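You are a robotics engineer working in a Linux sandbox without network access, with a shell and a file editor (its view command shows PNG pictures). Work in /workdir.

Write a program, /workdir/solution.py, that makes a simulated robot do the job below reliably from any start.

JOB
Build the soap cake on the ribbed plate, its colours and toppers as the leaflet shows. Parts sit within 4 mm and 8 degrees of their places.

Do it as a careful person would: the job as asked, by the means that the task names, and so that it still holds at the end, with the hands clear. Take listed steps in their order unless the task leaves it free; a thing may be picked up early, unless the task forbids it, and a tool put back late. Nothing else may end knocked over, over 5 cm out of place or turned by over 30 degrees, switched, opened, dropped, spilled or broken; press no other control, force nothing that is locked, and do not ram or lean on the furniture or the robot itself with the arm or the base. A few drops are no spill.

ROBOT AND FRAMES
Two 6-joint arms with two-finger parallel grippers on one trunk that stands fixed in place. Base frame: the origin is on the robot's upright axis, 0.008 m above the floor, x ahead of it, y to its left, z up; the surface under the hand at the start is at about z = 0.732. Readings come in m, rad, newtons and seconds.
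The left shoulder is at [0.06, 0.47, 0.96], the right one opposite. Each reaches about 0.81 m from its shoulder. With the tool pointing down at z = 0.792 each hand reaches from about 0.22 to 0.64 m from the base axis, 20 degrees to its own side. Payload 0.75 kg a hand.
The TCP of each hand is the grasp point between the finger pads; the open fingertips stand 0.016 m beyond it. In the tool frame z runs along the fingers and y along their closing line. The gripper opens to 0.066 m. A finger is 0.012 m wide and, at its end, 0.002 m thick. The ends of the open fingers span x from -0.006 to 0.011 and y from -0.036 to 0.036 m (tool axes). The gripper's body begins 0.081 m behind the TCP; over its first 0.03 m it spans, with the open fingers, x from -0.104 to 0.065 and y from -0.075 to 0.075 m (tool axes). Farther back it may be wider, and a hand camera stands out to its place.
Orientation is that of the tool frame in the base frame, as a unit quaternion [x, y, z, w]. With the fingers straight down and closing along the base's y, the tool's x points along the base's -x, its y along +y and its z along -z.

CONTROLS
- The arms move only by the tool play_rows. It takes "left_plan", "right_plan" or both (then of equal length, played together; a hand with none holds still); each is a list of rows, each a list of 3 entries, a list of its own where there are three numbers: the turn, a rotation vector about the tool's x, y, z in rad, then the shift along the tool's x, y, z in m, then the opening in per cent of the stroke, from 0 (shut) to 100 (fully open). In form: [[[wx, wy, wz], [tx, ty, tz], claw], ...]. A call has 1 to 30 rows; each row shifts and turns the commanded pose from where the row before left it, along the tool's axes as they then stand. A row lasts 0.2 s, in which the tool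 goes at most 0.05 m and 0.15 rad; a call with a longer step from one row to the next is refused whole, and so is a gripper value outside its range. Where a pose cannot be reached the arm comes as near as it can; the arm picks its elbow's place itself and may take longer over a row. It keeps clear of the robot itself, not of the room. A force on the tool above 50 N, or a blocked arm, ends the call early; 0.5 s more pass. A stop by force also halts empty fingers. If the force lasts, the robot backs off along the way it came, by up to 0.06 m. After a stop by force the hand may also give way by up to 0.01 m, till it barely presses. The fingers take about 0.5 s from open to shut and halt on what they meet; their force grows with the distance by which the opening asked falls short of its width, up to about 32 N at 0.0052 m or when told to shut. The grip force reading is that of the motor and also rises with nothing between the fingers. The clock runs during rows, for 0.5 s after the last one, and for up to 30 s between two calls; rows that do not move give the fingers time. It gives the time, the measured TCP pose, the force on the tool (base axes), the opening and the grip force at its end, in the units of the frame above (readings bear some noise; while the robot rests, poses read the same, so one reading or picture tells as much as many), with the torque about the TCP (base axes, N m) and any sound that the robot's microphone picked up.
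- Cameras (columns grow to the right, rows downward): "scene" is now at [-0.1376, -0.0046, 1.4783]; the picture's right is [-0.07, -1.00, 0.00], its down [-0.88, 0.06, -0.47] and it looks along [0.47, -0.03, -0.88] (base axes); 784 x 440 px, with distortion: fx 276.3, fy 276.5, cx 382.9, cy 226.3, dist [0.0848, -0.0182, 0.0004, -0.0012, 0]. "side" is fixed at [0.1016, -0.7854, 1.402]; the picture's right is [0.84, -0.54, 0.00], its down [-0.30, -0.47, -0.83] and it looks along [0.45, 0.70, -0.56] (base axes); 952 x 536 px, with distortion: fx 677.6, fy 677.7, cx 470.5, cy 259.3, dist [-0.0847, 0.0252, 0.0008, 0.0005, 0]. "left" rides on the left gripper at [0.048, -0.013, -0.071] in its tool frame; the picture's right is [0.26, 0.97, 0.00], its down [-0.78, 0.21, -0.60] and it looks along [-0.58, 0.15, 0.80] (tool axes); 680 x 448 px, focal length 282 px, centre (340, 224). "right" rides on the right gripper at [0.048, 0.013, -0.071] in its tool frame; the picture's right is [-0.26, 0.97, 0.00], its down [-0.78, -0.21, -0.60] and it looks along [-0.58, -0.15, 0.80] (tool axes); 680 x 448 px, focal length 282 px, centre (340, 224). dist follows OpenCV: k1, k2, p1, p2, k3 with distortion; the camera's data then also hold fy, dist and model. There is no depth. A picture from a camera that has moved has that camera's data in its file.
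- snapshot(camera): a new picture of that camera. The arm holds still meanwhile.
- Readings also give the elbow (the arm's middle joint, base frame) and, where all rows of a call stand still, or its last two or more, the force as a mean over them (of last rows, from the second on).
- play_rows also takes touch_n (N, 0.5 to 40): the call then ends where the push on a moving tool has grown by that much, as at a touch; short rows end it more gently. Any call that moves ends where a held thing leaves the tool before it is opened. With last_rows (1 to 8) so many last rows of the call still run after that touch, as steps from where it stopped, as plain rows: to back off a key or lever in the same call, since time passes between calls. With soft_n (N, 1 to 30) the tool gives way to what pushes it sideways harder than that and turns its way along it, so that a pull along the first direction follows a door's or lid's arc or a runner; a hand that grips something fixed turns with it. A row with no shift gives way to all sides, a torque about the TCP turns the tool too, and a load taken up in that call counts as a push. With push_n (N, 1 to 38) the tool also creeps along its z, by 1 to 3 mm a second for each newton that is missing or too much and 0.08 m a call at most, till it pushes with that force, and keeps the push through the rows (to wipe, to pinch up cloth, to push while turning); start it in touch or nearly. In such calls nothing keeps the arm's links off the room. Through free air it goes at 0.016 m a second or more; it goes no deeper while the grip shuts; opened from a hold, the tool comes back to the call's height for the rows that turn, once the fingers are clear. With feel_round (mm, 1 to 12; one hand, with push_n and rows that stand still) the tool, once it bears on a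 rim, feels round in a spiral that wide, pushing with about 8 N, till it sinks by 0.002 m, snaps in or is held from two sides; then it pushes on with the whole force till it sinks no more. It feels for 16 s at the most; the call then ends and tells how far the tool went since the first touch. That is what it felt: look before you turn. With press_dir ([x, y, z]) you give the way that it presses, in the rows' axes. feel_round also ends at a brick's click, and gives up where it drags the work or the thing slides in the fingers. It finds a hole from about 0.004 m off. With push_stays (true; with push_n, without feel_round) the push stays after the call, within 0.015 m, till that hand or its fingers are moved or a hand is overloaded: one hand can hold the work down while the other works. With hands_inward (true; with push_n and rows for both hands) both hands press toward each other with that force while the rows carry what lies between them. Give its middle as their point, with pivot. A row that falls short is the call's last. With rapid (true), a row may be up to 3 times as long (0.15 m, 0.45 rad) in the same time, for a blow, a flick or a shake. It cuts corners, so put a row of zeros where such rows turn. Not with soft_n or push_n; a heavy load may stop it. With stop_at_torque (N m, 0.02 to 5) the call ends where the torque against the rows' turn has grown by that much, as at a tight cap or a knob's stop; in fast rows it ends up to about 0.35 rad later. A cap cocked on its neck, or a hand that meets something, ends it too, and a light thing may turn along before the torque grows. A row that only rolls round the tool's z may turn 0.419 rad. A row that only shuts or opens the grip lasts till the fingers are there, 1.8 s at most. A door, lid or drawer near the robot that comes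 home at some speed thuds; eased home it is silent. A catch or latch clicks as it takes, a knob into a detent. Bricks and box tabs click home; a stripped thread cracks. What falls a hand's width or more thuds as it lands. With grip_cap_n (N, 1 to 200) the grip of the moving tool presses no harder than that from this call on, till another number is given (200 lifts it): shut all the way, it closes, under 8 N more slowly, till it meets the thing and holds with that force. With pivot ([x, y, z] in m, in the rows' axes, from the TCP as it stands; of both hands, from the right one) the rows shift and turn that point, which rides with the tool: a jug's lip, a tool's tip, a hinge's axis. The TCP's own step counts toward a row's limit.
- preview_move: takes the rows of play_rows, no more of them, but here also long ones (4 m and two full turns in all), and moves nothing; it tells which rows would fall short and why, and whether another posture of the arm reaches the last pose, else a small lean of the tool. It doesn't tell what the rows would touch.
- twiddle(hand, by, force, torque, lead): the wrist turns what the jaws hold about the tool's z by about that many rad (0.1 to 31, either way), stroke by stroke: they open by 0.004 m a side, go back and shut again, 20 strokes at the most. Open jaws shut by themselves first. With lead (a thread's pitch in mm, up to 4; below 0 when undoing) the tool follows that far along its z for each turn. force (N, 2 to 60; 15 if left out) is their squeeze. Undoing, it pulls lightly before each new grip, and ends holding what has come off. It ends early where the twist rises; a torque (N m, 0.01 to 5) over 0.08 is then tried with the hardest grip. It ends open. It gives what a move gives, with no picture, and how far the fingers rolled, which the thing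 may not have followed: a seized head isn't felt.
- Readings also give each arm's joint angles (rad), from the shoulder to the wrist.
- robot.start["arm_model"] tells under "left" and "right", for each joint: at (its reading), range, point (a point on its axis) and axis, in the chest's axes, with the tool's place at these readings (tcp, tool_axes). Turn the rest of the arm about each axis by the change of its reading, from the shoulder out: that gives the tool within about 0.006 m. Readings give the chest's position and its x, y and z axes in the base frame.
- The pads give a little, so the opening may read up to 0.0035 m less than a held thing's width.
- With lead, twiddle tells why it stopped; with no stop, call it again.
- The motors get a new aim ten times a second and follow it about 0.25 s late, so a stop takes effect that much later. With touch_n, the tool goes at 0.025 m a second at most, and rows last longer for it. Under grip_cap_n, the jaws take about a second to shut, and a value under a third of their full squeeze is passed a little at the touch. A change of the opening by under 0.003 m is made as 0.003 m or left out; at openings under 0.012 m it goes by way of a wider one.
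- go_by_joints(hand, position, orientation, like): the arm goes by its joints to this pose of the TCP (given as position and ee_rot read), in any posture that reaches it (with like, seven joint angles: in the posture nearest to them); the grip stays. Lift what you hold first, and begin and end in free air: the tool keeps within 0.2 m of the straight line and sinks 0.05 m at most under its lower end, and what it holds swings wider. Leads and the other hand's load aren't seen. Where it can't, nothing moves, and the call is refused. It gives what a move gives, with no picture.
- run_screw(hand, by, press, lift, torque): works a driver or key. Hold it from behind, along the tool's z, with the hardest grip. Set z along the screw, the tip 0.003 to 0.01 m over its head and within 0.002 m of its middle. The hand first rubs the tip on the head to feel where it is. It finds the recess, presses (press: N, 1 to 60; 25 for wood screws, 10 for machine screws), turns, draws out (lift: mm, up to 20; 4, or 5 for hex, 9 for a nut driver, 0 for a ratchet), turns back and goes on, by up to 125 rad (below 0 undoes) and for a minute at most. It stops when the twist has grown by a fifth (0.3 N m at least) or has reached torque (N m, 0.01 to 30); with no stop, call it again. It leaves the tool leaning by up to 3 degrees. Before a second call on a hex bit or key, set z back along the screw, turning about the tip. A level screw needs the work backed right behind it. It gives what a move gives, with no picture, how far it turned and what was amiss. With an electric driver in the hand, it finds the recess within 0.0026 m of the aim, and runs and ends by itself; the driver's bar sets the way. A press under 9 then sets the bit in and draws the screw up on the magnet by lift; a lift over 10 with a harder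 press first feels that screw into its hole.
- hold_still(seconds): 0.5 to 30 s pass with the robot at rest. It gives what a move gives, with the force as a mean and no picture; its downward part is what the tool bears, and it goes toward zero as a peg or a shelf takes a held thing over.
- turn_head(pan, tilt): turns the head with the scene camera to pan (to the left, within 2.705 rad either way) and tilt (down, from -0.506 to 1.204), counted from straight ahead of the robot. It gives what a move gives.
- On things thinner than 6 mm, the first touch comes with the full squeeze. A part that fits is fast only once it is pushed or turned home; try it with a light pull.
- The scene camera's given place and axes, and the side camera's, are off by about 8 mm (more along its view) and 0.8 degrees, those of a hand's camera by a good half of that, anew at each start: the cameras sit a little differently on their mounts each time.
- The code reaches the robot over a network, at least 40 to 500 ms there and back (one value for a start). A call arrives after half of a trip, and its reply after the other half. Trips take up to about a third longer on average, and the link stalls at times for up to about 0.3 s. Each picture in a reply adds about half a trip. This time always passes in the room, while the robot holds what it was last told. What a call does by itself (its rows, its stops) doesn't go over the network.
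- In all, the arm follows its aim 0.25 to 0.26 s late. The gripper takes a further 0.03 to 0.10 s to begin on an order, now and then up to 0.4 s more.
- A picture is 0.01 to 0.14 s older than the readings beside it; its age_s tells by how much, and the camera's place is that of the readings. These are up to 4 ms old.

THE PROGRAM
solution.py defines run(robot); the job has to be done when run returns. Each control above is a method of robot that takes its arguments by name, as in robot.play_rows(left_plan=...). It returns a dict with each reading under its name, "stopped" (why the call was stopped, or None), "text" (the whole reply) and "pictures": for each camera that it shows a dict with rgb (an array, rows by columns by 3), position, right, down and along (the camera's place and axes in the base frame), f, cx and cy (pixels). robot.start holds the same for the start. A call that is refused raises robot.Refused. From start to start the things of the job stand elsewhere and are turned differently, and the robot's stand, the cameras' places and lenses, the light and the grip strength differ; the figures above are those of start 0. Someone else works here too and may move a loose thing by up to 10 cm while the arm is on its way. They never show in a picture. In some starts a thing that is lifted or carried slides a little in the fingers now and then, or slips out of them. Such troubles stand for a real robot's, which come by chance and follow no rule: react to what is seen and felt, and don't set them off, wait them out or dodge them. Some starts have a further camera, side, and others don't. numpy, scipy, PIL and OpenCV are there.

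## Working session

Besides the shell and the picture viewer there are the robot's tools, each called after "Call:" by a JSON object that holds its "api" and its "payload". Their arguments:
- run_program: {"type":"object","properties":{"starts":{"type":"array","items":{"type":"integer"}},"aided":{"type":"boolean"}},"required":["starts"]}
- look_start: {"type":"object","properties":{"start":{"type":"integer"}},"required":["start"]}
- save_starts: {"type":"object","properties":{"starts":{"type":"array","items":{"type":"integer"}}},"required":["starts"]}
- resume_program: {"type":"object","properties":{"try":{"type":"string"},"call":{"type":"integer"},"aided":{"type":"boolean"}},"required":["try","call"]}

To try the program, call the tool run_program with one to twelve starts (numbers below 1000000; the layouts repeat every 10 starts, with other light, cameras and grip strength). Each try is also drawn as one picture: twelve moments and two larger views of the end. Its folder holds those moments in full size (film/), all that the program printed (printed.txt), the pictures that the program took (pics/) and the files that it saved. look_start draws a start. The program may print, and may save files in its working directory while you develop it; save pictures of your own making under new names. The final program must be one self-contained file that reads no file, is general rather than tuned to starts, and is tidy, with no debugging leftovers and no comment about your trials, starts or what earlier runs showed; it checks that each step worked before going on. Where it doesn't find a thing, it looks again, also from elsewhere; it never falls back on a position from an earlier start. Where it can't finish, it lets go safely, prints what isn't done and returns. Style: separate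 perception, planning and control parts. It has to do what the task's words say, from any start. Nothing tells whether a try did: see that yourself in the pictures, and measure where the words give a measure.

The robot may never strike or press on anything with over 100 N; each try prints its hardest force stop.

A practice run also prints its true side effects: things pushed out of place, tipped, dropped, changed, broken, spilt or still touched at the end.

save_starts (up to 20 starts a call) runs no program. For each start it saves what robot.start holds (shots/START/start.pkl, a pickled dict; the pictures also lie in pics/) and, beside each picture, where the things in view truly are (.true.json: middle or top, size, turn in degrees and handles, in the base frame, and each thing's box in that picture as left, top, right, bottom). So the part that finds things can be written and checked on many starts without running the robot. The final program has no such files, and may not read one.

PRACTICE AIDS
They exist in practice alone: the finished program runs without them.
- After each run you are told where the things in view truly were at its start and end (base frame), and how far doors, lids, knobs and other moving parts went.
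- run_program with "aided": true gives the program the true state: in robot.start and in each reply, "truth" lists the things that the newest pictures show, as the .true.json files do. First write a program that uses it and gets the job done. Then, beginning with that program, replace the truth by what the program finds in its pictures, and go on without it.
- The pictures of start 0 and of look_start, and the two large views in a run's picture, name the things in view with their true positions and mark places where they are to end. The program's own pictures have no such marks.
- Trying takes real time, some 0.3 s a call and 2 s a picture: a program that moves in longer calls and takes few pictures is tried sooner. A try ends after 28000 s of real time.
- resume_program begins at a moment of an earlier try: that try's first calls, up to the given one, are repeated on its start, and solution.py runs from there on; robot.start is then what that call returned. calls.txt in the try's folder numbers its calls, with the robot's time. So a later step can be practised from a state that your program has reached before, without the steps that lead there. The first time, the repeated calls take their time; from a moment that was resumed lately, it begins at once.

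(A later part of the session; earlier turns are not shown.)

```bash
cd /workdir && cat src/30_fitting.py src/60_control.py
```

```text
# =============================================================================
# Perception: pictures, and laying shapes on them
# =============================================================================

COLOURS = {  # hue in degrees, and the range of saturation, under white light
    "white": (40, 0, 0.03), "pink": (338, 0.2, 0.33), "red": (350, 0.5, 0.75),
    "purple": (258, 0.22, 0.42), "yellow": (50, 0.4, 0.65), "green": (90, 0.23, 0.42),
    "brown": (18, 0.24, 0.42), "wood": (34, 0.32, 0.45),
}


def tint_of(rgb):
    """Hue and saturation as one complex number."""
    return (rgb @ np.exp(2j * np.pi / 3 * np.arange(3)).astype(np.complex64)) / (rgb.max(-1) + 6)


def unlikeness(tint, hue, least, most):
    aligned = tint * np.complex64(np.exp(-1j * hue * DEG))
    return np.abs(aligned - aligned.real.clip(least, most))


def camera_pose(picture):
    pose = shift(picture["position"])
    axes = np.column_stack([picture["right"], picture["down"], picture["along"]])
    pose[:3, :3] = Rotation.from_matrix(axes).as_matrix()
    return pose


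class Camera:
    """A camera without distortion in a known pose; a hand's camera unless told otherwise."""

    def __init__(self, pose, f=282, centre=(340, 224), size=(680, 448), fingers=None):
        self.pose, self.f, self.centre, self.size = pose, f, np.subtract(centre, 0.5), np.array(size)
        self.fingers = [fingers] if fingers else []

    @property
    def eye(self):
        return self.pose[:3, 3]

    def project(self, points):
        local = (points - self.eye) @ self.pose[:3, :3]
        return local[..., :2] / np.maximum(local[..., 2:], 2 * MM) * self.f + self.centre

    def rays(self, pixels):
        flat = (np.asarray(pixels, float) - self.centre) / self.f
        return flat @ self.pose[:3, :2].T + self.pose[:3, 2]

    def on_level(self, pixels, height):
        rays = self.rays(pixels)
        return self.eye + rays * (height - self.eye[2]) / np.minimum(rays[..., 2:], -1e-3)

    def frames(self, pixels, border=3):
        return ((pixels > border) & (pixels < self.size - 1 - border)).all(-1)

    def shows(self, points, others=(), margin=2 * MM):
        shown = self.frames(self.project(points))
        for other in [*self.fingers, *others]:
            shown[shown] = ~other.hides(self.eye, points[shown], margin)
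        return shown


class View(Camera):
    """A picture, freed of distortion and colour cast."""

    def __init__(self, picture, pose, light=None, fingers=None):
        self.raw = np.asarray(picture["rgb"])
        super().__init__(pose, picture["f"], (picture["cx"], picture["cy"]), self.raw.shape[1::-1],
                         fingers)
        if "dist" in picture:
            lens, plain = (np.array([[self.f, 0, self.centre[0]], [0, fy, self.centre[1]],
                                     [0, 0, 1]]) for fy in (picture["fy"], self.f))
            self.raw = cv2.undistort(self.raw, lens, np.array(picture["dist"]), None, plain)
        if light is not None:
            self.balance(light)

    def balance(self, light):
        """Light is how white things and the table look to this camera."""
        self.light = white, table = np.array(light, np.float32)
        gains = white.max() / white
        self.rgb = cv2.GaussianBlur(np.minimum(self.raw * gains, 255), (0, 0), 0.7)
        tint = tint_of(table * gains)
        self.colours = {**COLOURS, "table": (np.angle(tint) / DEG, abs(tint), 2 * abs(tint))}

    def measure_light(self, middle, radius):
        """Balance the colours on a stretch of table that has the white plate in it."""
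        spots = np.random.default_rng(0).uniform(-radius, radius, (6000, 3)) * [1, 1, 0] + middle
        column, row = self.project(spots[self.shows(spots, margin=6 * MM)]).round().astype(int).T
        seen = cv2.blur(self.raw, (3, 3))[row, column].astype(float)
        if len(seen) < 300:
            raise Trouble("the table is out of view")
        level, blue = seen.min(1), seen[:, 2] - seen[:, 0]
        table = np.median(seen[blue >= np.percentile(blue, 40)], axis=0)
        white = seen[level >= (table.min() + 2 * np.percentile(level, 99)) / 3]
        unclipped = white[white.max(1) <= max(240, np.percentile(white.max(1), 40))]
        self.balance([np.median(unclipped / unclipped.mean(1)[:, None], 0) * white.mean(), table])

    @cached_property
    def labels(self):
        """Where each colour shows; a pixel between two colours counts for both."""
        tint = tint_of(self.rgb)
        unlike = np.array([unlikeness(tint, *look) for look in self.colours.values()])
        likely = unlike <= unlike.min(0) + 0.04 * (abs(tint) > 0.22)
        level = self.rgb.max(2)
        table = np.median(np.r_[level[likely[-1]], 150])
        clear = (level * (1 + 2 * abs(tint)) > 0.5 * table) & ~self.mask(self.fingers)
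        return dict(zip(self.colours, likely & clear))

    def sample(self, pixels):
        pixels = pixels.astype(np.float32).reshape(len(pixels), -1, 2)
        return cv2.remap(self.rgb, pixels, None, cv2.INTER_CUBIC, borderMode=cv2.BORDER_REPLICATE)

    def outlines(self, thing):
        return [cv2.convexHull(self.project(carry(thing.pose, solid.corners)).astype(np.float32))
                for solid in thing.shape.solids]

    def mask(self, things, grow=0):
        mask = np.zeros(self.size[::-1], np.uint8)
        for thing in things:
            if ((thing.corners - self.eye) @ self.pose[:3, 2]).max() > 10 * MM:
                for outline in self.outlines(thing):
                    cv2.fillConvexPoly(mask, outline.round().astype(np.int32), 1)
        return cv2.dilate(mask, None, iterations=grow) > 0


def doubt(tilt, yaw, across, up):
    """Covariance of a pose, from degrees and millimetres."""
    return np.diag(np.r_[np.array([tilt, tilt, yaw]) * DEG, np.array([across, across, up]) * MM]) ** 2


def find_edges(view, pixels, normals, signs, colour, reach):
    """How far along each normal the wanted edge lies, in pixels; NaN where there is none."""
    steps = np.arange(-np.ceil(reach.max()) - 2, np.ceil(reach.max()) + 2.1, 0.5)
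    line = view.sample(pixels[:, None] + normals[:, None] * steps[:, None]).clip(0)
    change = line[:, 2:] - line[:, :-2]
    slope = length(change - 0.6 * change.mean(2, keepdims=True))
    before, peak, after = slope[:, 2:-4], slope[:, 3:-3], slope[:, 4:-2]
    look = view.colours[colour]
    like = (1 - unlikeness(tint_of(line), *look) / (0.25 + 0.5 * look[1])).clip(0)
    inner, outer, light = like[:, :-8], like[:, 8:], np.log(line.max(2) + 10)
    paint, darker = (inner - outer - 0.15) * inner, light[:, :-8] - light[:, 8:]
    contrast = np.choose(signs[:, None], [paint, darker - 0.08, (inner + outer > 1.5) * (peak - 2.0),
                                          np.maximum(paint, (abs(darker) - 0.08) * inner ** 2)])
    steps = steps[4:-4]
    score = np.sqrt(contrast.clip(0) * peak) * (peak >= before) * (peak > after)
    score *= (1.5 - (steps / reach[:, None]) ** 2) * (np.abs(steps) <= reach[:, None])
    best = np.arange(len(pixels)), score.argmax(1)
    bend = np.minimum(before[best] - 2 * peak[best] + after[best], -1e-6)
    offset = steps[best[1]] + 0.25 * (before[best] - after[best]) / bend
    return np.where(score[best] > 0, offset, np.nan)


def match_edges(view, thing, others, reach):
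    """Points on a thing's edges, with their pull on it, their miss and its usual size."""
    edges = thing.shape.edges_from(carry(inv(thing.pose), view.eye))
    points = carry(thing.pose, edges["point"])
    nearer = points + 3 * MM * unit(view.eye - points)
    shown = view.shows(nearer, [other for other in others if other is not thing], 1.0 * MM)
    edges, points = edges[shown], points[shown]
    if not shown.any():
        return points, points, np.zeros(0), np.zeros(0), np.zeros(0)
    pixels = view.project(points)
    along, outward = (view.project(carry(thing.pose, edges["point"] + 1e-4 * unit(edges[way])))
                      - pixels for way in ("along", "outward"))
    normals = unit(along[:, ::-1] * [1, -1])
    normals *= np.where((normals * outward).sum(1, keepdims=True) < 0, -1, 1)
    zoom = view.f / ((points - view.eye) @ view.pose[:3, 2])
    noise = np.hypot(0.35, edges["rough"] * zoom)
    if thing.shape.name in HEADS and thing.seen_from < 0.3:
        for other in [*view.fingers, *others]:
            if other.colour == thing.colour and other is not thing:
                edges["sign"][other.hides(view.eye, points + unit(points - view.eye), 0)] = FAINT
    miss = find_edges(view, pixels, normals, edges["sign"], thing.colour, reach + 2 * noise)
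    recede = -(normals * (pixels - view.centre)).sum(1) / view.f
    pull = np.column_stack([normals, recede]) @ view.pose[:3, :3].T * zoom[:, None]
    return points, pull, miss, noise, edges["sign"]


@dataclass
class Fit:
    shown: int              # edge points in view
    count: int              # how many of them lie on an edge of the picture
    closeness: float        # their share, weighted by how well they do, to choose between like poses
    hole: float             # their share for the hole's rim alone; 1 if it is out of view
    doubt: np.ndarray

    @property
    def support(self):
        return self.count / self.shown

    @property
    def good(self):
        return self.support > 0.55 and self.count >= 12


def fit(views, things, others, prior, reach=6):
    """Move things, as one body, till their edges lie on those of the pictures."""
    pivot, poses = things[0].centre, [thing.pose for thing in things]
    stiffness, moved = inv(prior), np.zeros(6)
    for reach in np.r_[np.geomspace(reach, 1.5, 3 + int(reach) // 3), 1.5]:
        matches = [match_edges(view, thing, others, reach) for view in views for thing in things]
        points, pull, miss, noise, signs = (np.concatenate(part) for part in zip(*matches))
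        rates = np.hstack([np.cross(points - pivot - moved[3:], pull), pull])
        found, miss, step = np.isfinite(miss), np.nan_to_num(miss), np.zeros(6)
        for _ in range(4):
            rest = (miss - rates @ step) / (0.4 * reach + 2 * noise)
            weighted = rates.T * found / (2 * noise * (1 + rest ** 2)) ** 2
            sureness = weighted @ rates + stiffness
            step = np.linalg.solve(sureness, weighted @ miss - stiffness @ moved)
        moved += step
        for thing, pose in zip(things, poses):
            thing.pose = about(pivot, twist(moved)) @ pose
    close = found * (1 - ((miss - rates @ step) / (0.5 + 2 * noise)) ** 2).clip(0)
    close, rim = close[signs != CREASE], close[signs == SHADE] > 0
    shown = max(len(close), 1)
    return Fit(shown, np.count_nonzero(close), close.sum() / shown,
               rim.mean() if len(rim) > 5 else 1.0, inv(sureness))


def best_fit(views, things, others, guesses, prior, reach, enough=0.55, plenty=0.8):
    """Fit from several guesses, each a move with a weight; tells whether any of them matched."""
    before = best = [thing.pose for thing in things]
    best_worth = 0
    for move, weight in guesses:
        for thing, pose in zip(things, before):
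            thing.pose = move @ pose
        result = fit(views, things, others, prior, reach)
        if result.support > enough and result.count >= 12 and weight * result.closeness > best_worth:
            best, best_worth = [thing.pose for thing in things], weight * result.closeness
            if weight * result.support > plenty:
                break
    for thing, pose in zip(things, best):
        thing.pose = pose
    return best_worth > 0


def slide(view, thing, evidence, reach):
    """Where near its place in the picture a thing's silhouette covers the evidence best.

    Evidence is 1 for the thing's colour, -1 for the table and 0 for what tells nothing.
    Gives the pixel of the thing's centre, and a score of at most 1.
    """
    outlines = view.outlines(thing)
    low, high = np.vstack(outlines).min((0, 1)), np.vstack(outlines).max((0, 1))
    zoom = 32 / np.sqrt(np.prod(high - low))
    inside = np.zeros(np.ceil((high - low) * zoom + 12).astype(int)[::-1], np.float32)
    for outline in outlines:
        cv2.fillConvexPoly(inside, (((outline - low) * zoom + 6) * 16).astype(np.int32), 1, shift=4)
    around = cv2.dilate(inside, None, iterations=5) - cv2.dilate(inside, None)
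    room = int(reach * zoom) + 1
    crop = np.column_stack([np.eye(2) * zoom, 6 + room - low * zoom])
    patch = cv2.warpAffine(evidence, crop, [n + 2 * room for n in inside.shape[::-1]])
    scores = (cv2.matchTemplate(patch, inside, cv2.TM_CCORR)
              - cv2.matchTemplate(patch.clip(0), around, cv2.TM_CCORR))
    _, score, _, best = cv2.minMaxLoc(scores)
    return view.project(thing.centre) + (np.array(best) - room) / zoom, score / inside.sum()


# =============================================================================
# Control: moving the arms and the head
# =============================================================================

class Lag:
    """Learns how far beyond its goal each joint has to be commanded.

    That is the sum of a drifting offset, a share of the joint's load, and its friction.
    """
    NOISE = np.array([1.7, 3.5, 3, 3, 3, 3]) * 1e-3

    def __init__(self):
        self.terms = np.transpose([[0, -7, 0, 0, 0, 0], [0, -2, -2, 0, 0, 0],
                                   [1.5, 15, 5, 1, 1, 1]]) * 1e-3
        spread = np.transpose([[4, 6, 5, 4, 4, 4], [0, 1, 1.5, 0, 0, 0], [1, 4, 3, 1, 1, 1]]) * 1e-3
        self.doubt = spread[:, :, None] ** 2 * np.eye(3)

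    def predict(self, torque, way):
        return self.terms[:, 0] + self.terms[:, 1] * torque + self.terms[:, 2] * way

    def learn(self, torque, way, lag, travelled):
        self.doubt[:, 0, 0] += 0.0007 ** 2 + 0.003 ** 2 * travelled
        causes = np.column_stack([np.ones(6), torque, way])
        spread = np.einsum("jab,jb->ja", self.doubt, causes)
        gain = spread * ((np.abs(way) == 1) / ((spread * causes).sum(1) + self.NOISE ** 2))[:, None]
        self.terms += gain * (lag - self.predict(torque, way)).clip(-0.02, 0.02)[:, None]
        self.doubt -= gain[:, :, None] * spread[:, None]


class Arm:
    """One arm. Its poses are true ones; it works out what the motors have to be told."""

    def __init__(self, robot, side):
        self.robot, self.side = robot, side
        self.model, self.lag = ArmModel(side, robot.start), Lag()
        self.light = None                   # how its camera sees colours
        self.load = self.in_hand = None     # the held part, and its pose in the tool frame
        self.opening = STROKE
        self.read(robot.start)
        self.command, self.in_step, self.parked = self.q, False, False

    def read(self, reply):
        position, quaternion, joints, self.width = (
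            reply[f"{self.side}_{name}"] for name in ("position", "ee_rot", "joint angles", "grip_width"))
        pose = shift(position)
        pose[:3, :3] = Rotation.from_quat(quaternion).as_matrix()
        self.update(self.model.sharpen(np.delete(joints, 2) * self.model.signs, pose, 2e-3, 3e-4))

    def update(self, q):
        self.q, self.tool = q, self.model.tool(q)
        if self.load:
            self.load.pose = self.tool @ self.in_hand

    def look(self):
        picture = self.robot.snapshot(camera=self.side)["pictures"][self.side]
        self.update(self.model.sharpen(self.q, camera_pose(picture) @ inv(self.model.mount), 3e-4, 1e-4))
        fingers = Thing(fingers_shape(self.width), "white", self.tool)
        return View(picture, self.model.camera(self.q), self.light, fingers)

    def play(self, commands, **options):
        rows, claw = [], float(np.clip(100 * self.opening / STROKE, 0, 100))
        for command in np.clip(commands, JOINT_MIN, JOINT_MAX):
            stride = length((self.model.nominal(command) - self.model.nominal(self.command))[:3, 3])
            count = int(max(stride / 0.035, np.abs(command - self.command).sum() / 0.145)) + 2
            poses = np.array([self.model.nominal(q) for q in np.linspace(self.command, command, count)])
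            steps = [untwist(step).tolist() for step in inv(poses[:-1]) @ poses[1:]]
            rows += [[step[:3], step[3:], claw] for step in steps]
            self.command = command
        rows += [[[0] * 3, [0] * 3, claw]] * 3      # time for the arm to come to rest
        self.parked = False
        for first in range(0, len(rows), 30):
            reply = self.robot.play_rows(**{f"{self.side}_plan": rows[first:first + 30]}, **options)
            self.read(reply)
            if reply["stopped"]:
                self.command = self.q + self.lag.predict(self.model.gravity(self.q), 0)
                self.in_step = False
                raise Trouble(f"the {self.side} arm was stopped: {reply['stopped']}")

    def get_in_step(self):
        """Rows are relative, so the commanded pose has to be set anew once it is in doubt."""
        pose = self.model.nominal(self.command)
        with suppress(self.robot.Refused):
            reply = self.robot.go_by_joints(
                hand=self.side, position=pose[:3, 3].tolist(),
                orientation=Rotation.from_matrix(pose[:3, :3]).as_quat().tolist(),
                like=np.insert(self.command * self.model.signs, 2, 0).tolist())
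            self.read(reply)
            self.in_step = not reply["stopped"]

    def follow(self, path, free=True):
        """Go through some postures; `free` tells that the hand touches nothing at the end."""
        start, way, commands = self.q, np.zeros(6), []
        for before, q in zip([start, *path], path):
            way, torque = np.clip(way + (q - before) / 0.001, -1, 1), self.model.gravity(q)
            commands.append(q + self.lag.predict(torque, way))
        self.play(commands)
        if free:
            self.lag.learn(torque, way, self.command - self.q, length(self.q - start))
            self.in_step &= np.abs(self.q - path[-1]).max() < 0.03

    def line_to(self, tool, point=PAD):
        """Postures that take a point of the tool along a straight line."""
        spin = untwist(inv(self.tool) @ tool) * [1, 1, 1, 0, 0, 0]
        way = carry(tool, point) - carry(self.tool, point)
        path = [self.q]
        for share in np.linspace(0, 1, int(length(way) / (8 * MM) + length(spin) / 0.1) + 2)[1:]:
            pose = shift(share * way) @ self.tool @ about(point, twist(share * spin))
            path.append(self.model.solve(pose, path[-1], point))
        return path[1:]

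    def glide(self, tool, point=PAD, free=True):
        self.follow(self.line_to(tool, point), free)

    def align(self, tool, point, tolerance, tries=5):
        """Glide, and correct till the point is in place; gives what it still misses by."""
        for _ in range(tries):
            self.glide(tool, point)
            miss = carry(self.tool, point) - carry(tool, point)
            if length(miss * [1, 1, 0.4]) < tolerance:
                break
        return miss

    def rise(self, height):
        self.glide(shift(height * Z) @ self.tool)

    def grip(self):
        """Shut the fingers gently, then firmly."""
        self.opening = 0
        for force in (6, 20):
            self.play([self.command], grip_cap_n=force)

    def release(self):
        self.load, self.opening = None, opening_for(self.width, taking=False)
        self.play([self.command])


class Body:
    """Both arms and the head. One arm works at a time, and the other waits aside."""

    def __init__(self, robot, world):
        self.robot, self.world = robot, world
        self.arms = {side: Arm(robot, side) for side in ("left", "right")}
        self.models = [arm.model for arm in self.arms.values()]
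        self.head_error = np.eye(4)

    def move(self, arm, q):
        load = carry(arm.in_hand, arm.load.shape.corners) if arm.load else ()
        arm.follow(route(arm.model, arm.q, q, max(arm.width, arm.opening),
                         self.world.others(arm.load), self.world.level, load))
        if not arm.in_step:
            arm.get_in_step()

    def park(self, but=None):
        for arm in self.arms.values():
            if arm is not but and not arm.parked:
                spot = [0.27, 0.62 * arm.model.outward, self.world.level + 0.18]
                self.move(arm, arm.model.postures(tool_pose(spot, 0, 0)))
                arm.parked = True

    def travel(self, arm, q):
        self.park(but=arm)
        self.move(arm, q)

    def look_from(self, side, q):
        self.travel(self.arms[side], q)
        return self.arms[side].look()

    def overview(self, pan=0.0, tilt=0.85):
        """The head camera's view of the table, with both arms out of the way."""
        self.park()
        self.robot.turn_head(pan=pan, tilt=tilt)
        picture = self.robot.snapshot(camera="scene")["pictures"]["scene"]
        view = View(picture, camera_pose(picture) @ self.head_error)
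        view.measure_light(self.world.plate.centre, 0.26)
        return view
```

```bash
cd /workdir && cat src/00_geometry.py src/10_armmodel.py src/35_calibration.py src/45_leaflet.py
```

```text
"""Build the soap cake that the leaflet shows, with two arms and their hand cameras.

The file has five parts: models (geometry, arms, things), perception, planning,
control, and the job itself. Poses are 4x4 matrices; units are metres and radians.
"""
from collections import Counter
from contextlib import contextmanager, suppress
from copy import copy
from dataclasses import dataclass, replace
from functools import cache, cached_property
from itertools import compress, islice, product

import cv2
import numpy as np
from scipy.optimize import least_squares, linear_sum_assignment
from scipy.spatial import ConvexHull
from scipy.spatial.transform import Rotation
from scipy.stats import siegelslopes


class Trouble(Exception):
    """A step did not work out; the job takes a new look and tries again."""


class Blocked(Trouble):
    """There is no way to bring a part to a place."""


# =============================================================================
# Models: geometry
# =============================================================================

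MM = 1e-3
DEG = np.pi / 180
X, Y, Z = np.eye(3)


def turn(axis, angle):
    """Pose(s) turned about axis 0, 1 or 2."""
    angle = np.asarray(angle, float)
    pose = np.tile(np.eye(4), angle.shape + (1, 1))
    a, b = (axis + 1) % 3, (axis + 2) % 3
    pose[..., a, a] = pose[..., b, b] = np.cos(angle)
    pose[..., b, a] = np.sin(angle)
    pose[..., a, b] = -pose[..., b, a]
    return pose


def shift(vector):
    vector = np.asarray(vector, float)
    pose = np.tile(np.eye(4), vector.shape[:-1] + (1, 1))
    pose[..., :3, 3] = vector
    return pose


def twist(six):
    """Pose from a rotation vector and a translation."""
    pose = shift(six[3:])
    pose[:3, :3] = cv2.Rodrigues(np.array(six[:3], float))[0]
    return pose


def untwist(pose):
    return np.r_[Rotation.from_matrix(pose[:3, :3]).as_rotvec(), pose[:3, 3]]


def swing(start, end):
    """The least turn that takes one direction into another."""
    axis = np.cross(start, end)
    return twist(np.r_[unit(axis) * np.arctan2(length(axis), start @ end), 0, 0, 0])


def about(point, move):
    """The same move, made about `point` instead of the origin."""
    return shift(point) @ move @ shift(-np.asarray(point))


def inv(pose):
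    return np.linalg.inv(pose)


def carry(pose, points):
    """Points of a pose's frame, in the frame that the pose is given in."""
    return points @ pose[:3, :3].T + pose[:3, 3]


def length(vectors):
    return np.linalg.norm(vectors, axis=-1)


def unit(vectors):
    return vectors / (length(vectors)[..., None] + 1e-12)


def wrap(angle, period=2 * np.pi):
    return (angle + period / 2) % period - period / 2


def heading(vector):
    return np.arctan2(vector[..., 1], vector[..., 0])


def tilt_of(pose):
    return np.arccos(np.clip(pose[..., 2, 2], -1, 1))


def ring(count, phase=0.0):
    angle = (np.arange(count) + phase) * 2 * np.pi / count
    return np.column_stack([np.cos(angle), np.sin(angle), np.zeros(count)])


class Solid:
    """A convex body, for lines of sight and for clearances."""

    def __init__(self, corners):
        self.corners = np.array(corners, float)
        planes = np.unique(ConvexHull(self.corners).equations.round(5), axis=0)
        self.normals, self.offsets = planes[:, :3], planes[:, 3]
        self.centre = (self.corners.min(0) + self.corners.max(0)) / 2
        self.radius = length(self.corners - self.centre).max()

    def distance(self, points):
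        return (points @ self.normals.T + self.offsets).max(-1)

    def hides(self, eye, points, margin):
        height = points @ self.normals.T + self.offsets - margin
        rate = (eye - points) @ self.normals.T + 1e-12
        crossing = -height / rate
        enter = np.where(rate < 0, crossing, 0).max(1, initial=0)
        leave = np.where(rate > 0, crossing, 1).min(1, initial=1)
        return enter < leave

    def outline(self, eye, count=40):
        """Points all round its outline, with the outline's direction and the outward one."""
        sight = unit(self.centre - eye)
        across = np.linalg.svd(sight[None])[2][1:]
        rays = self.corners - eye
        flat = rays @ across.T / np.maximum(rays @ sight, MM)[:, None]
        loop = self.corners[cv2.convexHull(flat.astype(np.float32), returnPoints=False)[:, 0]]
        steps = np.roll(loop, -1, 0) - loop
        way = np.r_[0, np.cumsum(length(steps @ across.T))]
        at = np.interp((np.arange(count) + 0.5) / count * way[-1], way, np.arange(len(way)))
        index = at.astype(int)
        points = loop[index] + steps[index] * (at - index)[:, None]
        return points, steps[index], points - self.centre


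def box(xs, ys, zs):
    return Solid(list(product(xs, ys, zs)))


# =============================================================================
# Models: the arms
# =============================================================================

UPPER_ARM = np.array([0.05971, 0, 0.29991])
FOREARM = 0.29993
HAND = 0.19995
STROKE = 0.066
JOINT_MIN = np.array([-2.2, -1.0, 0.36, -2.95, 0.09, -2.98])
JOINT_MAX = np.array([2.2, 1.2205, 2.85, 2.95, 2.12, 2.98])
PAD = np.array([3.5, 0, 15.5]) * MM     # midway between the fingertips, tool frame
CAMERA_AXES = [[-0.256, 0.96668, -0.00043], [-0.77485, -0.20547, -0.59782],
               [-0.57799, -0.1527, 0.80163]]
CAMERA_PLACE = [0.04895, 0.01272, -0.07177]
LINK_MASSES = [(1, 0.79, UPPER_ARM * 0.7), (2, 0.73, 0.19 * X), (4, 0.115, 0.047 * X),
               (5, 0.62, np.array([0.105, 0, 0.015]))]

# What calibration finds for an arm, and how large each error is expected to be.
OFFSET, SAG, MOUNT, BASE = (slice(i, i + 6) for i in range(0, 24, 6))
TIPS = slice(24, 27)
ERROR_SPREAD = np.r_[0.02, 0.02, 0.02, 0.05, 0.05, 0.05,
                     1e-6, 0.002, 0.004, 0.01, 0.01, 0.1,
                     [0.008] * 3, [0.005] * 3, [0.007] * 3, [0.005] * 3, [0.001] * 3]


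def finger_solids(width):
    """Blade and root of both fingers, in the tool frame."""
    blade = np.array([*product((-1.5, 8.5), (0, 1.8), [15.5]),
                      *product((-23.4, 20.6), (6.2, 28), [-45])]) * MM
    root = np.array([*product((-16, 17), (8, 28), [-25]), *product((-28, 28), (8, 40), [-40]),
                     *product((-28, 28), (8, 40), [-70])]) * MM
    return [Solid((part + width / 2 * Y) * [1, side, 1])
            for side in (1, -1) for part in (blade, root)]


def tool_pose(tip, bearing, lean, roll=0.0):
    """Tool with its fingertips at `tip`, the fingers leaning toward `bearing`."""
    return shift(tip) @ turn(2, bearing) @ turn(1, np.pi - lean) @ turn(2, roll) @ shift(-PAD)


class ArmModel:
    """One arm's kinematics, both as its motors read it and as it truly is."""

    def __init__(self, side, start):
        self.side = side
        self.outward = 1 if side == "left" else -1
        self.signs = np.array([-1, 1, 1, -1, 1, -1]) if side == "left" else np.ones(6)
        self.shoulder = np.add(start["arm_model"][side]["point"][1], [0, 0, 0.9604])
        self.mount = shift(CAMERA_PLACE)
        self.mount[:3, :3] = Rotation.from_matrix(np.transpose(CAMERA_AXES)).as_matrix()
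        if side == "left":
            self.mount = np.diag([1, -1, 1, 1]) @ self.mount @ np.diag([-1, 1, 1, 1])
        self.errors = np.zeros(len(ERROR_SPREAD))

    def links(self, q):
        """Frames of the six links, and of the tool."""
        steps = (shift(self.shoulder) @ turn(2, q[0]), turn(1, q[1]),
                 shift(UPPER_ARM) @ turn(1, q[2] - np.pi / 2), shift(FOREARM * X) @ turn(0, q[3]),
                 turn(1, q[4]), turn(0, q[5]), shift(HAND * X) @ turn(1, np.pi / 2))
        frames = [steps[0]]
        for step in steps[1:]:
            frames.append(frames[-1] @ step)
        return np.array(frames)

    @staticmethod
    def _axes(frames):
        return frames[np.arange(6), :3, [2, 1, 1, 0, 1, 0]], frames[:6, :3, 3]

    def nominal(self, q):
        return self.links(q)[-1]

    def jacobian(self, q, point=(0, 0, 0)):
        """Turn and shift, per joint, of a point of the tool frame."""
        frames = self.links(q)
        axes, pivots = self._axes(frames)
        return np.vstack([axes.T, np.cross(axes, carry(frames[-1], np.array(point)) - pivots).T])

    def gravity(self, q):
        """Torque of the arm's own weight on each joint."""
        frames = self.links(q)
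        axes, pivots = self._axes(frames)
        torque = np.zeros(6)
        for link, mass, place in LINK_MASSES:
            lever = carry(frames[link], place) - pivots
            moment = axes[:, 1] * lever[:, 0] - axes[:, 0] * lever[:, 1]
            torque[:link + 1] += 9.81 * mass * moment[:link + 1]
        return torque

    def _flange(self, q, errors, torque=None):
        torque = self.gravity(q) if torque is None else torque
        base = about(self.shoulder, twist(errors[BASE]))
        return base @ self.nominal(q + errors[OFFSET] + errors[SAG] * torque)

    def tool(self, q):
        return self._flange(q, self.errors) @ shift(self.errors[TIPS])

    def camera(self, q, errors=None, torque=None):
        errors = self.errors if errors is None else errors
        return self._flange(q, errors, torque) @ self.mount @ twist(errors[MOUNT])

    def camera_in_tool(self, errors=None):
        errors = self.errors if errors is None else errors
        return shift(-errors[TIPS]) @ self.mount @ twist(errors[MOUNT])

    def postures(self, tools):
        """Motor angles for many true tool poses at once; NaN for those out of reach."""
        tools = inv(twist(self.errors[BASE])) @ shift(-self.shoulder) @ tools
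        wrist = (tools @ shift(-self.errors[TIPS] - HAND * Z))[..., :3, 3]
        reach, upper = length(wrist), length(UPPER_ARM)
        slope = np.arctan2(length(wrist[..., :2]), wrist[..., 2])
        with np.errstate(invalid="ignore"):
            above = np.arccos((upper ** 2 + reach ** 2 - FOREARM ** 2) / (2 * upper * reach))
            below = np.arccos((FOREARM ** 2 + reach ** 2 - upper ** 2) / (2 * FOREARM * reach))
        waist = heading(wrist)
        shoulder = slope - above - np.arctan2(UPPER_ARM[0], UPPER_ARM[2])
        elbow = slope + below - shoulder
        m = turn(1, np.pi / 2 - shoulder - elbow) @ turn(2, -waist) @ tools @ turn(1, -np.pi / 2)
        q = np.stack([waist, shoulder, elbow, np.arctan2(m[..., 1, 0], -m[..., 2, 0]),
                      np.arccos(m[..., 0, 0].clip(-1, 1)), np.arctan2(m[..., 0, 1], m[..., 0, 2])], -1)
        usual_torque = np.array([0, 7, 3.5, 0, 0.3, 0])
        return q - self.errors[OFFSET] - self.errors[SAG] * usual_torque

    def solve(self, tool, near, point=PAD):
        """Motor angles close to `near` that put `point` of the tool exactly in place.

        The orientation gives way where the arm is stretched or the wrist is straight.
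        """
        q = np.array(near, float)
        weight = np.r_[[0.05] * 3, [1] * 3]
        free = np.ones(6)
        for _ in range(12):
            now = self.tool(q)
            miss = np.r_[now[:3, :3] @ untwist(inv(now) @ tool)[:3],
                         carry(tool, point) - carry(now, point)] * weight
            rates = self.jacobian(q, point) * weight[:, None] * free
            step = np.linalg.solve(rates.T @ rates + 2e-6 * np.eye(6),
                                   rates.T @ miss + 2e-6 * (near - q) * free)
            q += step / max(1, np.abs(step).max() / 0.2)
            free *= (q >= JOINT_MIN) & (q <= JOINT_MAX)
            q = np.clip(q, JOINT_MIN, JOINT_MAX)
            if np.abs(step).max() < 1e-4:
                break
        return q

    def sharpen(self, q, pose, turn_noise, place_noise):
        """Blend coarse joint readings with a finer reading of the tool's pose."""
        now = self.nominal(q)
        weight = 1 / np.r_[[turn_noise] * 3, [place_noise] * 3]
        miss = np.r_[now[:3, :3] @ untwist(inv(now) @ pose)[:3], pose[:3, 3] - now[:3, 3]]
        rates = self.jacobian(q) * weight[:, None]
        return q + np.linalg.solve(rates.T @ rates + np.eye(6) / 0.0015 ** 2,
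                                   rates.T @ (miss * weight))


# =============================================================================
# Perception: where the hands truly are
# =============================================================================

@dataclass
class Sighting:
    """The plate, or the hand's own fingers, as a hand camera saw it in one posture."""
    model: ArmModel
    q: np.ndarray
    view: View
    thing: Thing
    doubt: np.ndarray

    def __post_init__(self):
        self.in_camera = inv(self.view.pose) @ self.thing.pose
        self.weight = np.linalg.cholesky(inv(self.doubt)).T
        self.torque = self.model.gravity(self.q)


def plate_evidence(view, plate):
    rib = int(6 * MM * view.f / length(plate.centre - view.eye)) + 1
    white = cv2.morphologyEx(view.labels["white"].astype(np.float32), cv2.MORPH_CLOSE, None,
                             iterations=rib)
    return white - (1 - white) * view.labels["table"]


def sight_plate(model, q, view, plate):
    """Find the plate in a picture whose camera may be turned by some degrees."""
    evidence, tries = plate_evidence(view, plate), []
    for farther in (0, -0.07, 0.07):
        thing = Thing(plate.shape, "white", shift((plate.centre - view.eye) * farther) @ plate.pose)
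        for reach in (55, 15):
            ray = view.rays(slide(view, thing, evidence, reach)[0])
            thing.pose = about(view.eye, swing(thing.centre - view.eye, ray)) @ thing.pose
        fit([view], [thing], [], doubt(3, 8, 10, 10), 12)
        tries.append((fit([view], [thing], [], doubt(8, 8, 30, 30), 5), thing))
    result, thing = max(tries, key=lambda pair: pair[0].count)
    if result.support > 0.6 and result.count > 150:
        return Sighting(model, q, view, thing, result.doubt + doubt(0.1, 0.1, 0.4, 0.4))
    return None


def sight_fingers(model, q, view):
    shape = view.fingers.pop().shape
    view.pose = model.camera(q)
    thing = Thing(shape, "white", model.tool(q))
    result = fit([view], [thing], [], doubt(0.4, 0.8, 2, 2), 10)
    if result.good:
        return Sighting(model, q, view, thing, result.doubt + doubt(0.2, 0.2, 0.15, 0.3))
    return None


def calibrate(models, sightings, plate_pose):
    """Set the arms' errors; give the plate's pose, the kit's scale and each sighting's misfit."""
    first_guess = np.r_[plate_pose[:3, 3], heading(plate_pose[:, 0]), 1]

    def unpack(x):
        *place, yaw, scale = first_guess + x[:5] * [0.05, 0.05, 0.03, 0.3, 0.08]
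        errors = dict(zip(models, x[5:].reshape(len(models), -1) * ERROR_SPREAD))
        return shift(place) @ turn(2, yaw), scale, errors

    def misfits(x):
        plate, scale, errors = unpack(x)
        seen, wanted = [], []
        for sighting in sightings:
            model, relative = sighting.model, sighting.in_camera.copy()
            if sighting.thing.shape.name == "plate":
                relative[:3, 3] *= scale
                seen.append(model.camera(sighting.q, errors[model], sighting.torque) @ relative)
                wanted.append(plate)
            else:
                seen.append(sighting.thing.pose @ model.camera_in_tool(errors[model]) @ relative)
                wanted.append(sighting.thing.pose)
        seen, wanted = np.array(seen), np.array(wanted)
        turns = Rotation.from_matrix((seen @ inv(wanted))[:, :3, :3]).as_rotvec()
        misses = np.hstack([turns, (seen - wanted)[:, :3, 3]])
        return np.array([sighting.weight @ miss for sighting, miss in zip(sightings, misses)])

    x, trust = np.zeros(5 + len(models) * len(ERROR_SPREAD)), 1
    for _ in range(3):
        x = least_squares(lambda x: np.r_[(misfits(x) * trust).ravel(), x], x, method="lm",
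                          ftol=1e-3).x
        trust = 1 / np.hypot(1, length(misfits(x))[:, None] / 5)
    plate, scale, errors = unpack(x)
    for model in models:
        model.errors = errors[model]
    return plate, scale, length(misfits(x))


def aim_error(view, seen, true, factor):
    """Correction of a camera's pose, from a point that truly lies `factor` times as far as seen."""
    seen, true = carry(inv(view.pose), np.array([seen, true]))
    return shift(true) @ swing(seen, true) @ shift(-seen * factor)


# =============================================================================
# Perception: reading the leaflet
# =============================================================================

def likest_colour(tints, choices):
    return min(choices, key=lambda colour: np.percentile(unlikeness(tints, *COLOURS[colour]), 25))


def icon_tint(rgb):
    """The tint of a step's icon, from a patch of the sheet that has it somewhere."""
    tints = tint_of(rgb[rgb.max(-1) > 0.3 * np.median(rgb)])
    inked = tints[(abs(tints) > 0.17) & (unlikeness(tints, 205, 0, 1) > 0.1)]
    return np.median(inked.real) + 1j * np.median(inked.imag) if len(inked) > 25 else 0j


def top_view_places(rgb, grid, shown):
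    """The wedges and their toppers, from a patch that has the top view; None if it is covered."""
    tints, ink = tint_of(rgb), shown * (1 - rgb.min(-1) / np.percentile(rgb.min(-1), 90))
    disc = length(grid) < TOP_VIEW_RADIUS * 1.05
    cover = cv2.filter2D(ink, -1, disc / disc.sum(), borderType=cv2.BORDER_CONSTANT)
    right, up = np.moveaxis(grid - grid.reshape(-1, 2)[cover.argmax()], -1, 0) / TOP_VIEW_RADIUS
    soaps = [colour for colour, names in PARTS.items() if "wedge" in names]
    places = []
    for slot in range(8):
        spot = (up - 1j * right) * np.exp(-1j * slot * np.pi / 4)
        topper = abs(spot - 0.7) < 0.1
        wedge = (abs(np.angle(spot)) < 0.3) & (abs(abs(spot) - 0.7) < 0.27) & (abs(spot - 0.7) > 0.2)
        if cover.max() < 0.35 or (topper & shown).sum() < 25:
            return None
        body = likest_colour(tints[wedge & shown], soaps)
        redder = tints[topper].real.mean() > max(tints[wedge & shown].real.mean(), 0.15)
        top = "red" if redder else "white"
        places += [Place(body, "wedge", slot), Place(top, PARTS[top][0], slot)]
    return places


class LeafletReader:
    """Collects, from one picture or several, the steps' icons and the view from above."""

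    def __init__(self, leaflet):
        self.leaflet = leaflet
        panels = [np.array([x, y]) for y in PANEL_ROWS[:3] for x in PANEL_COLUMNS[1:]]
        self.unread = {step: (panel - ICON_INSET, 0.04) for step, panel in enumerate(panels[1:9])}
        self.unread["top view"] = TOP_VIEW, 0.12
        self.icons, self.places = {}, None

    def points(self, spots):
        return carry(self.leaflet.pose, on_sheet(spots, np.ptp(self.leaflet.shape.corners[:, 1])))

    def targets(self):
        """Points round all that is still to be read."""
        return self.points(np.vstack([middle + half * ring(6)[:, :2]
                                      for middle, half in self.unread.values()]))

    def read(self, view, others):
        guesses = [(about(self.leaflet.centre, turn(2, yaw * DEG) @ shift([x * MM, y * MM, 0])), 1)
                   for yaw, x, y in product((0, -2, 2), (0, -10, 10), (0, -12, 12))]
        best_fit([view], [self.leaflet], others, guesses, doubt(1, 1, 8, 2), 8, enough=0.45)
        for item, (middle, half) in list(self.unread.items()):
            grid = np.stack(np.meshgrid(*[np.arange(-half, half, 0.002)] * 2), -1)
            points = self.points(middle + grid)
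            shown, rgb = view.shows(points, others, 3 * MM), view.sample(view.project(points))
            if shown.mean() < (0.75 if item == "top view" else 0.9):
                continue
            level = rgb[shown].sum(1)
            rgb = rgb * 200 / np.median(rgb[shown][level >= np.percentile(level, 60)], axis=0)
            if item == "top view":
                self.places = top_view_places(rgb, grid, shown)
            else:
                self.icons[item] = icon_tint(rgb[shown])
            if item in self.icons or self.places:
                del self.unread[item]

    def steps(self):
        """The places that each step fills; None unless icons and top view agree and make sense."""
        places = [*self.places, Place("brown", "core", None), Place("pink", "rose", None)]
        kinds = list(dict.fromkeys(place.kind for place in places))
        tints = np.array([self.icons[step] for step in sorted(self.icons)])
        unlike = np.transpose([unlikeness(tints, *COLOURS[colour]) for colour, _ in kinds])
        icons, matches = linear_sum_assignment(unlike ** 2)
        if len(kinds) != len(tints) or unlike[icons, matches].max() > 0.2:
            return None
        steps = []
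        for match in matches:       # of two steps of one colour, the wedges come first
            kind = next(place.kind for place in places if place.colour == kinds[match][0])
            steps.append([place for place in places if place.kind == kind])
            places = [place for place in places if place.kind != kind]
        order = [(place.slot, place.name in HEADS) for step in steps for place in step]
        return steps if all((slot, False) in order[:n + 1] for n, (slot, _) in enumerate(order)) else None
```

```bash
cd /workdir && cat exp/dev.py exp/look.py exp/ed.py exp/mocks.sh; ls /tmp/mock9 | head; ls runs 2>/dev/null | head -30; ls
```

```text
# ---- development only: logging ----
import pickle as _pk, time as _tm, traceback as _tb, sys as _sys
np.set_printoptions(linewidth=200,suppress=True,precision=3)
class _D: fits=[]; log=[]; job=None; n=0; truth=None; marks=[]
class _Rec:
    def __init__(s,r): s._r=r; s.start=r.start; s.Refused=r.Refused; _D.log=[('start',{},{k:v for k,v in r.start.items() if k!='pictures'})]; _D.n=0; _D.marks=[]
    def __getattr__(s,name):
        def call(**kw):
            w=_D.job.world
            if _D.log[-1][0]=='snapshot' and getattr(_D,'view',None) is not None:
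                v=_D.view; _D.marks.append(dict(n=_D.n,where=_D.where,pose=v.pose,light=getattr(v,'light',None),scale=w.scale,level=w.level,things=[(t.shape.name,t.colour,t.pose,'held' if t in w.held else 'cake' if t in w.cake else 'loose') for t in w.things if t is not w.leaflet],tool=v.fingers[0].pose if v.fingers else None))
            _D.n+=1
            try: r=getattr(s._r,name)(**kw)
            except s.Refused as e: _D.log.append((name,kw,str(e))); _p('REFUSED',name,e); raise
            c=dict(r); c['pictures']={k:{a:b for a,b in p.items() if a!='rgb'} for k,p in r.get('pictures',{}).items()}
            if name=='snapshot':
                _D.where='/'.join(f.name for f in _tb.extract_stack()[:-1] if f.name not in('call','look','run','build','advance','<module>','w') and f.filename.split('/')[-1][:2] in('so','60','70','75','80','<s'))
                if type(s._r).__name__=='Mock': cv2.imwrite('%03d_%s.png'%(_D.n,kw['camera']),r['pictures'][kw['camera']]['rgb'][:,:,::-1])
            if r.get('stopped'): _p('STOP',r['stopped'])
            _D.log.append((name,kw,c)); return r
        return call
def _p(*a): print('[%d]'%_D.n,*a,flush=True)
def _six(P): return (untwist(P)*np.r_[[1/DEG]*3,[1e3]*3]).round(1)
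def _wrap(cls,name,before=None,after=None):
    f=getattr(cls,name) if cls else globals()[name]
    def w(*a,**k):
        b=before(*a,**k) if before else None; r=f(*a,**k)
        if after: after(r,b,*a,**k)
        return r
    setattr(cls,name,w) if cls else globals().__setitem__(name,w)
def _sd(s): return 'None' if s is None else '%s fam%s skew%d lean%d cost%.1f q%s'%(s.side,s.grasp.family[0],s.grasp.family[2],s.grasp.lean,s.cost,s.q.round(2))
_wrap(Job,'run',before=lambda s:setattr(_D,'job',s))
_wrap(View,'__init__',before=lambda s,*a,**k:setattr(_D,'view',s))
_wrap(None,'calibrate',after=lambda r,b,*a:_p('calib',r[0][:3,3],'yaw %.1f'%(heading(r[0][:,0])/DEG),'scale %.3f'%(r[1]*_D.job.world.scale),len(r[2]),'misfit',np.percentile(r[2],[50,75,100]).round(1)))
_wrap(LeafletReader,'steps',after=lambda r,b,s:_p('steps',r and ' '.join(p[0].colour+''.join(str(x.slot)[0] for x in p) for p in r)))
_wrap(Handler,'take',before=lambda s,part,place,*a:_p('TAKE',place,part.kind,part.centre,'tilt %d'%(tilt_of(part.pose)/DEG)))
_wrap(Transfer,'take',after=lambda r,b,s:_p('  plan',_sd(r)))
_wrap(Transfer,'put',after=lambda r,b,*a:_p('  put',r[1],_sd(r[0])))
_wrap(Arm,'align',before=lambda *a,**k:_D.n,after=lambda r,b,*a,**k:_p('    align',(r*1e3).round(1),_D.n-b))
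_wrap(Arm,'grip',after=lambda r,b,s:_p('  grip %.1f'%(s.width*1e3)))
_wrap(None,'fit',after=lambda *a,**k:_fit(*a,**k))
_wrap(None,'find_in_hand',before=lambda v,p,*a:p.pose,after=lambda r,b,v,p,t,*a:_p('    inhand',bool(r),_six(shift(-PAD)@inv(t)@p.pose@inv(b)@t@shift(PAD)),'sup %.2f'%_D.fit.support,_D.fit.count))
def _rel():
    w=_D.job.world; g=getattr(_D,'place',None)
    return _six(inv(w.seat(g))@least_move(w.held[0].shape,w.seat(g),w.held[0].pose)@w.seat(g)) if w.held and g else ''
_wrap(Handler,'insert',before=lambda s,a,st,p:setattr(_D,'place',p))
_wrap(Handler,'watch_cake',before=lambda s,*a:s.world.plate.pose,after=lambda r,b,s,*a:_p('    cake',_six(inv(b)@s.world.plate.pose),'sup %.2f'%_D.fit.support,_D.fit.count,'part',_rel()))
def _fit(r,b,v,T,*a,**k): _D.fit=r; _D.fits.append((r,T[0],T[0].pose)); del _D.fits[:-200]
def _judged(r,seat,w,v,p):
    f,t,P=_D.fits[0]
    if r is not None: _p('  JUDGE',p.name,p.slot,r,_six(inv(seat)@least_move(t.shape,seat,P)@seat),'sup %.2f'%f.support,f.shown)
_wrap(World,'judge',before=lambda w,v,p:(_D.fits.clear(),w.seat(p))[1],after=_judged)
_wrap(None,'best_fit',before=lambda *a,**k:_D.fits.clear(),after=lambda r,b,*a,**k:setattr(_D,'fit',max((f[0] for f in _D.fits),key=lambda f:f.closeness)))
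_wrap(Scout,'survey',after=lambda r,b,s:_p('survey',s.world.plate.pose[:3,3],dict(Counter(t.shape.name for t in s.world.loose))))
_wrap(Scout,'get_bearings',after=lambda r,b,s:_p('stock',dict(Counter(t.shape.name for t in s.world.loose))))
_run=run
def run(robot):
    t0=_tm.process_time(); _D.view=None
    try: _run(_Rec(robot))
    except Exception: _tb.print_exc(file=_sys.stdout)
    finally: _pk.dump((_D.log,_D.marks),open('log.pkl','wb')); _p('cpu %.0f'%(_tm.process_time()-t0))
_wrap(None,'best_shove',after=lambda r,b,m,w,T,s:_p('SHOVE',T[0].kind,T[0].centre,r and (r[0],r[1].round(2),(r[3]-r[2])[:3,3])))
exec(open('/workdir/exp/f8.py').read().split("\nif __name__")[0])
class Run:
    def __init__(s,name):
        s.dir=name if '/' in name else glob.glob(f'/workdir/runs/{int(name.split(":")[0]):03d}_start{name.split(":")[1]}')[0]; s.log,m=pickle.load(open(s.dir+'/log.pkl','rb')); s.marks={x['n']:x for x in m}; s.K={}
    def picture(s,n):
        cam=s.log[n][1]['camera']; F=sorted((f for f in glob.glob(f'{s.dir}/pics/*.png') if '/000_' not in f),key=lambda f:int(f.split('/')[-1].split('_')[0]))
        f=F[sum(l[0]=='snapshot' for l in s.log[:n])] if F else f'{s.dir}/{n:03d}_{cam}.png'; assert cam in f,(f,cam)
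        return dict(s.log[n][2]['pictures'][cam],rgb=cv2.imread(f)[:,:,::-1].copy())
    def state(s,n):
        m=s.marks[n]; cam=s.log[n][1]['camera']; w=World(); w.rescale(m['scale']); w.level=m['level']
        wd=next(l[2][cam+'_grip_width'] for l in s.log[n::-1] if cam+'_grip_width' in l[2]) if cam!='scene' else 0
        v=View(s.picture(n),m['pose'],m['light'],Thing(fingers_shape(wd),'white',m['tool']) if m['tool'] is not None else None)
        for i,(name,c,p,k) in enumerate(m['things']):
            t=Thing(w.shapes[name],c,p)
            if name=='plate': w.plate=t
            elif k=='cake':
                l=carry(inv(w.plate.pose),t.centre); w.built[Place(c,name,None if length(l[:2])<.02 else round(heading(l)/np.pi*4)%8)]=t
            else: getattr(w,k).append(t)
        return v,w
if __name__=='__main__':
    R=Run(sys.argv[1]); ims=[]; mode='e'
    for a in sys.argv[2:]:
        if a.isalpha(): mode=a; continue
        lo,hi=(map(int,a.split('-')) if '-' in a else (int(a),int(a)))
        for n in R.marks:
            if lo<=n<=hi:
                v,w=R.state(n); T=w.held or [min(w.things,key=lambda t:length(t.centre-(v.fingers[0].pose[:3,3] if v.fingers else w.plate.centre)))]
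                im=draw(v,T+[t for t in w.cake if t not in T],w.things,k=1) if mode=='e' else draw(v,T+[t for t in w.cake if t not in T],w.things,k=2,crop=200,flip=bool(v.fingers)) if mode=='c' else show(v,w,1,bool(v.fingers))
                cv2.putText(im,f"{n} {R.marks[n]['where'][-30:]}",(3,14),0,.5,(0,0,255),1); ims.append(im)
    mont(ims,'view/a.png',min(len(ims),4 if mode=='c' else 2 if len(ims)<5 else 3),1 if mode=='c' or len(ims)<5 else .9)
import glob
def sub(prefix,*pairs):
    f=glob.glob(f'/workdir/src/{prefix}*.py')[0]; s=open(f).read()
    for a,b in zip(pairs[::2],pairs[1::2]):
        assert s.count(a)==1,(s.count(a),a); s=s.replace(a,b)
    open(f,'w').write(s)
def cut(prefix,a,b,new=''):
    f=glob.glob(f'/workdir/src/{prefix}*.py')[0]; s=open(f).read(); assert s.count(a)==1,(a,s.count(a)); i=s.index(a); j=s.index(b,i+1) if b else len(s); open(f,'w').write(s[:i]+new+s[j:]); return s[i:j]
#!/bin/sh
# usage: exp/mocks.sh A,B C,D [drop] [move]
cd /workdir; a=$1; b=$2; shift 2
(timeout 560 python3 exp/mock.py $a "$@" > /tmp/a.txt 2>&1 & timeout 560 python3 exp/mock.py $b "$@" > /tmp/b.txt 2>&1; wait)
cat /tmp/a.txt /tmp/b.txt | grep -E -v "align|inhand True|cake \[|JUDGE.*True|TAKE|plan [lr]|put |grip|steps|calib|stock|survey|is built" | cut -c1-170 | uniq -w 14 | head -90
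008_scene.png
012_left.png
014_left.png
017_left.png
020_left.png
023_left.png
026_left.png
030_left.png
033_left.png
036_left.png
003_start6
004_start0
005_start0
006_start0
007_start0
007_start3
007_start7
008_start0
009_start1
009_start2
009_start4
009_start5
009_start6
009_start8
009_start9
010_start3
011_start2
011_start4
__pycache__
bak
build.sh
exp
pics
runs
shots
solution.py
src
start0
view
```

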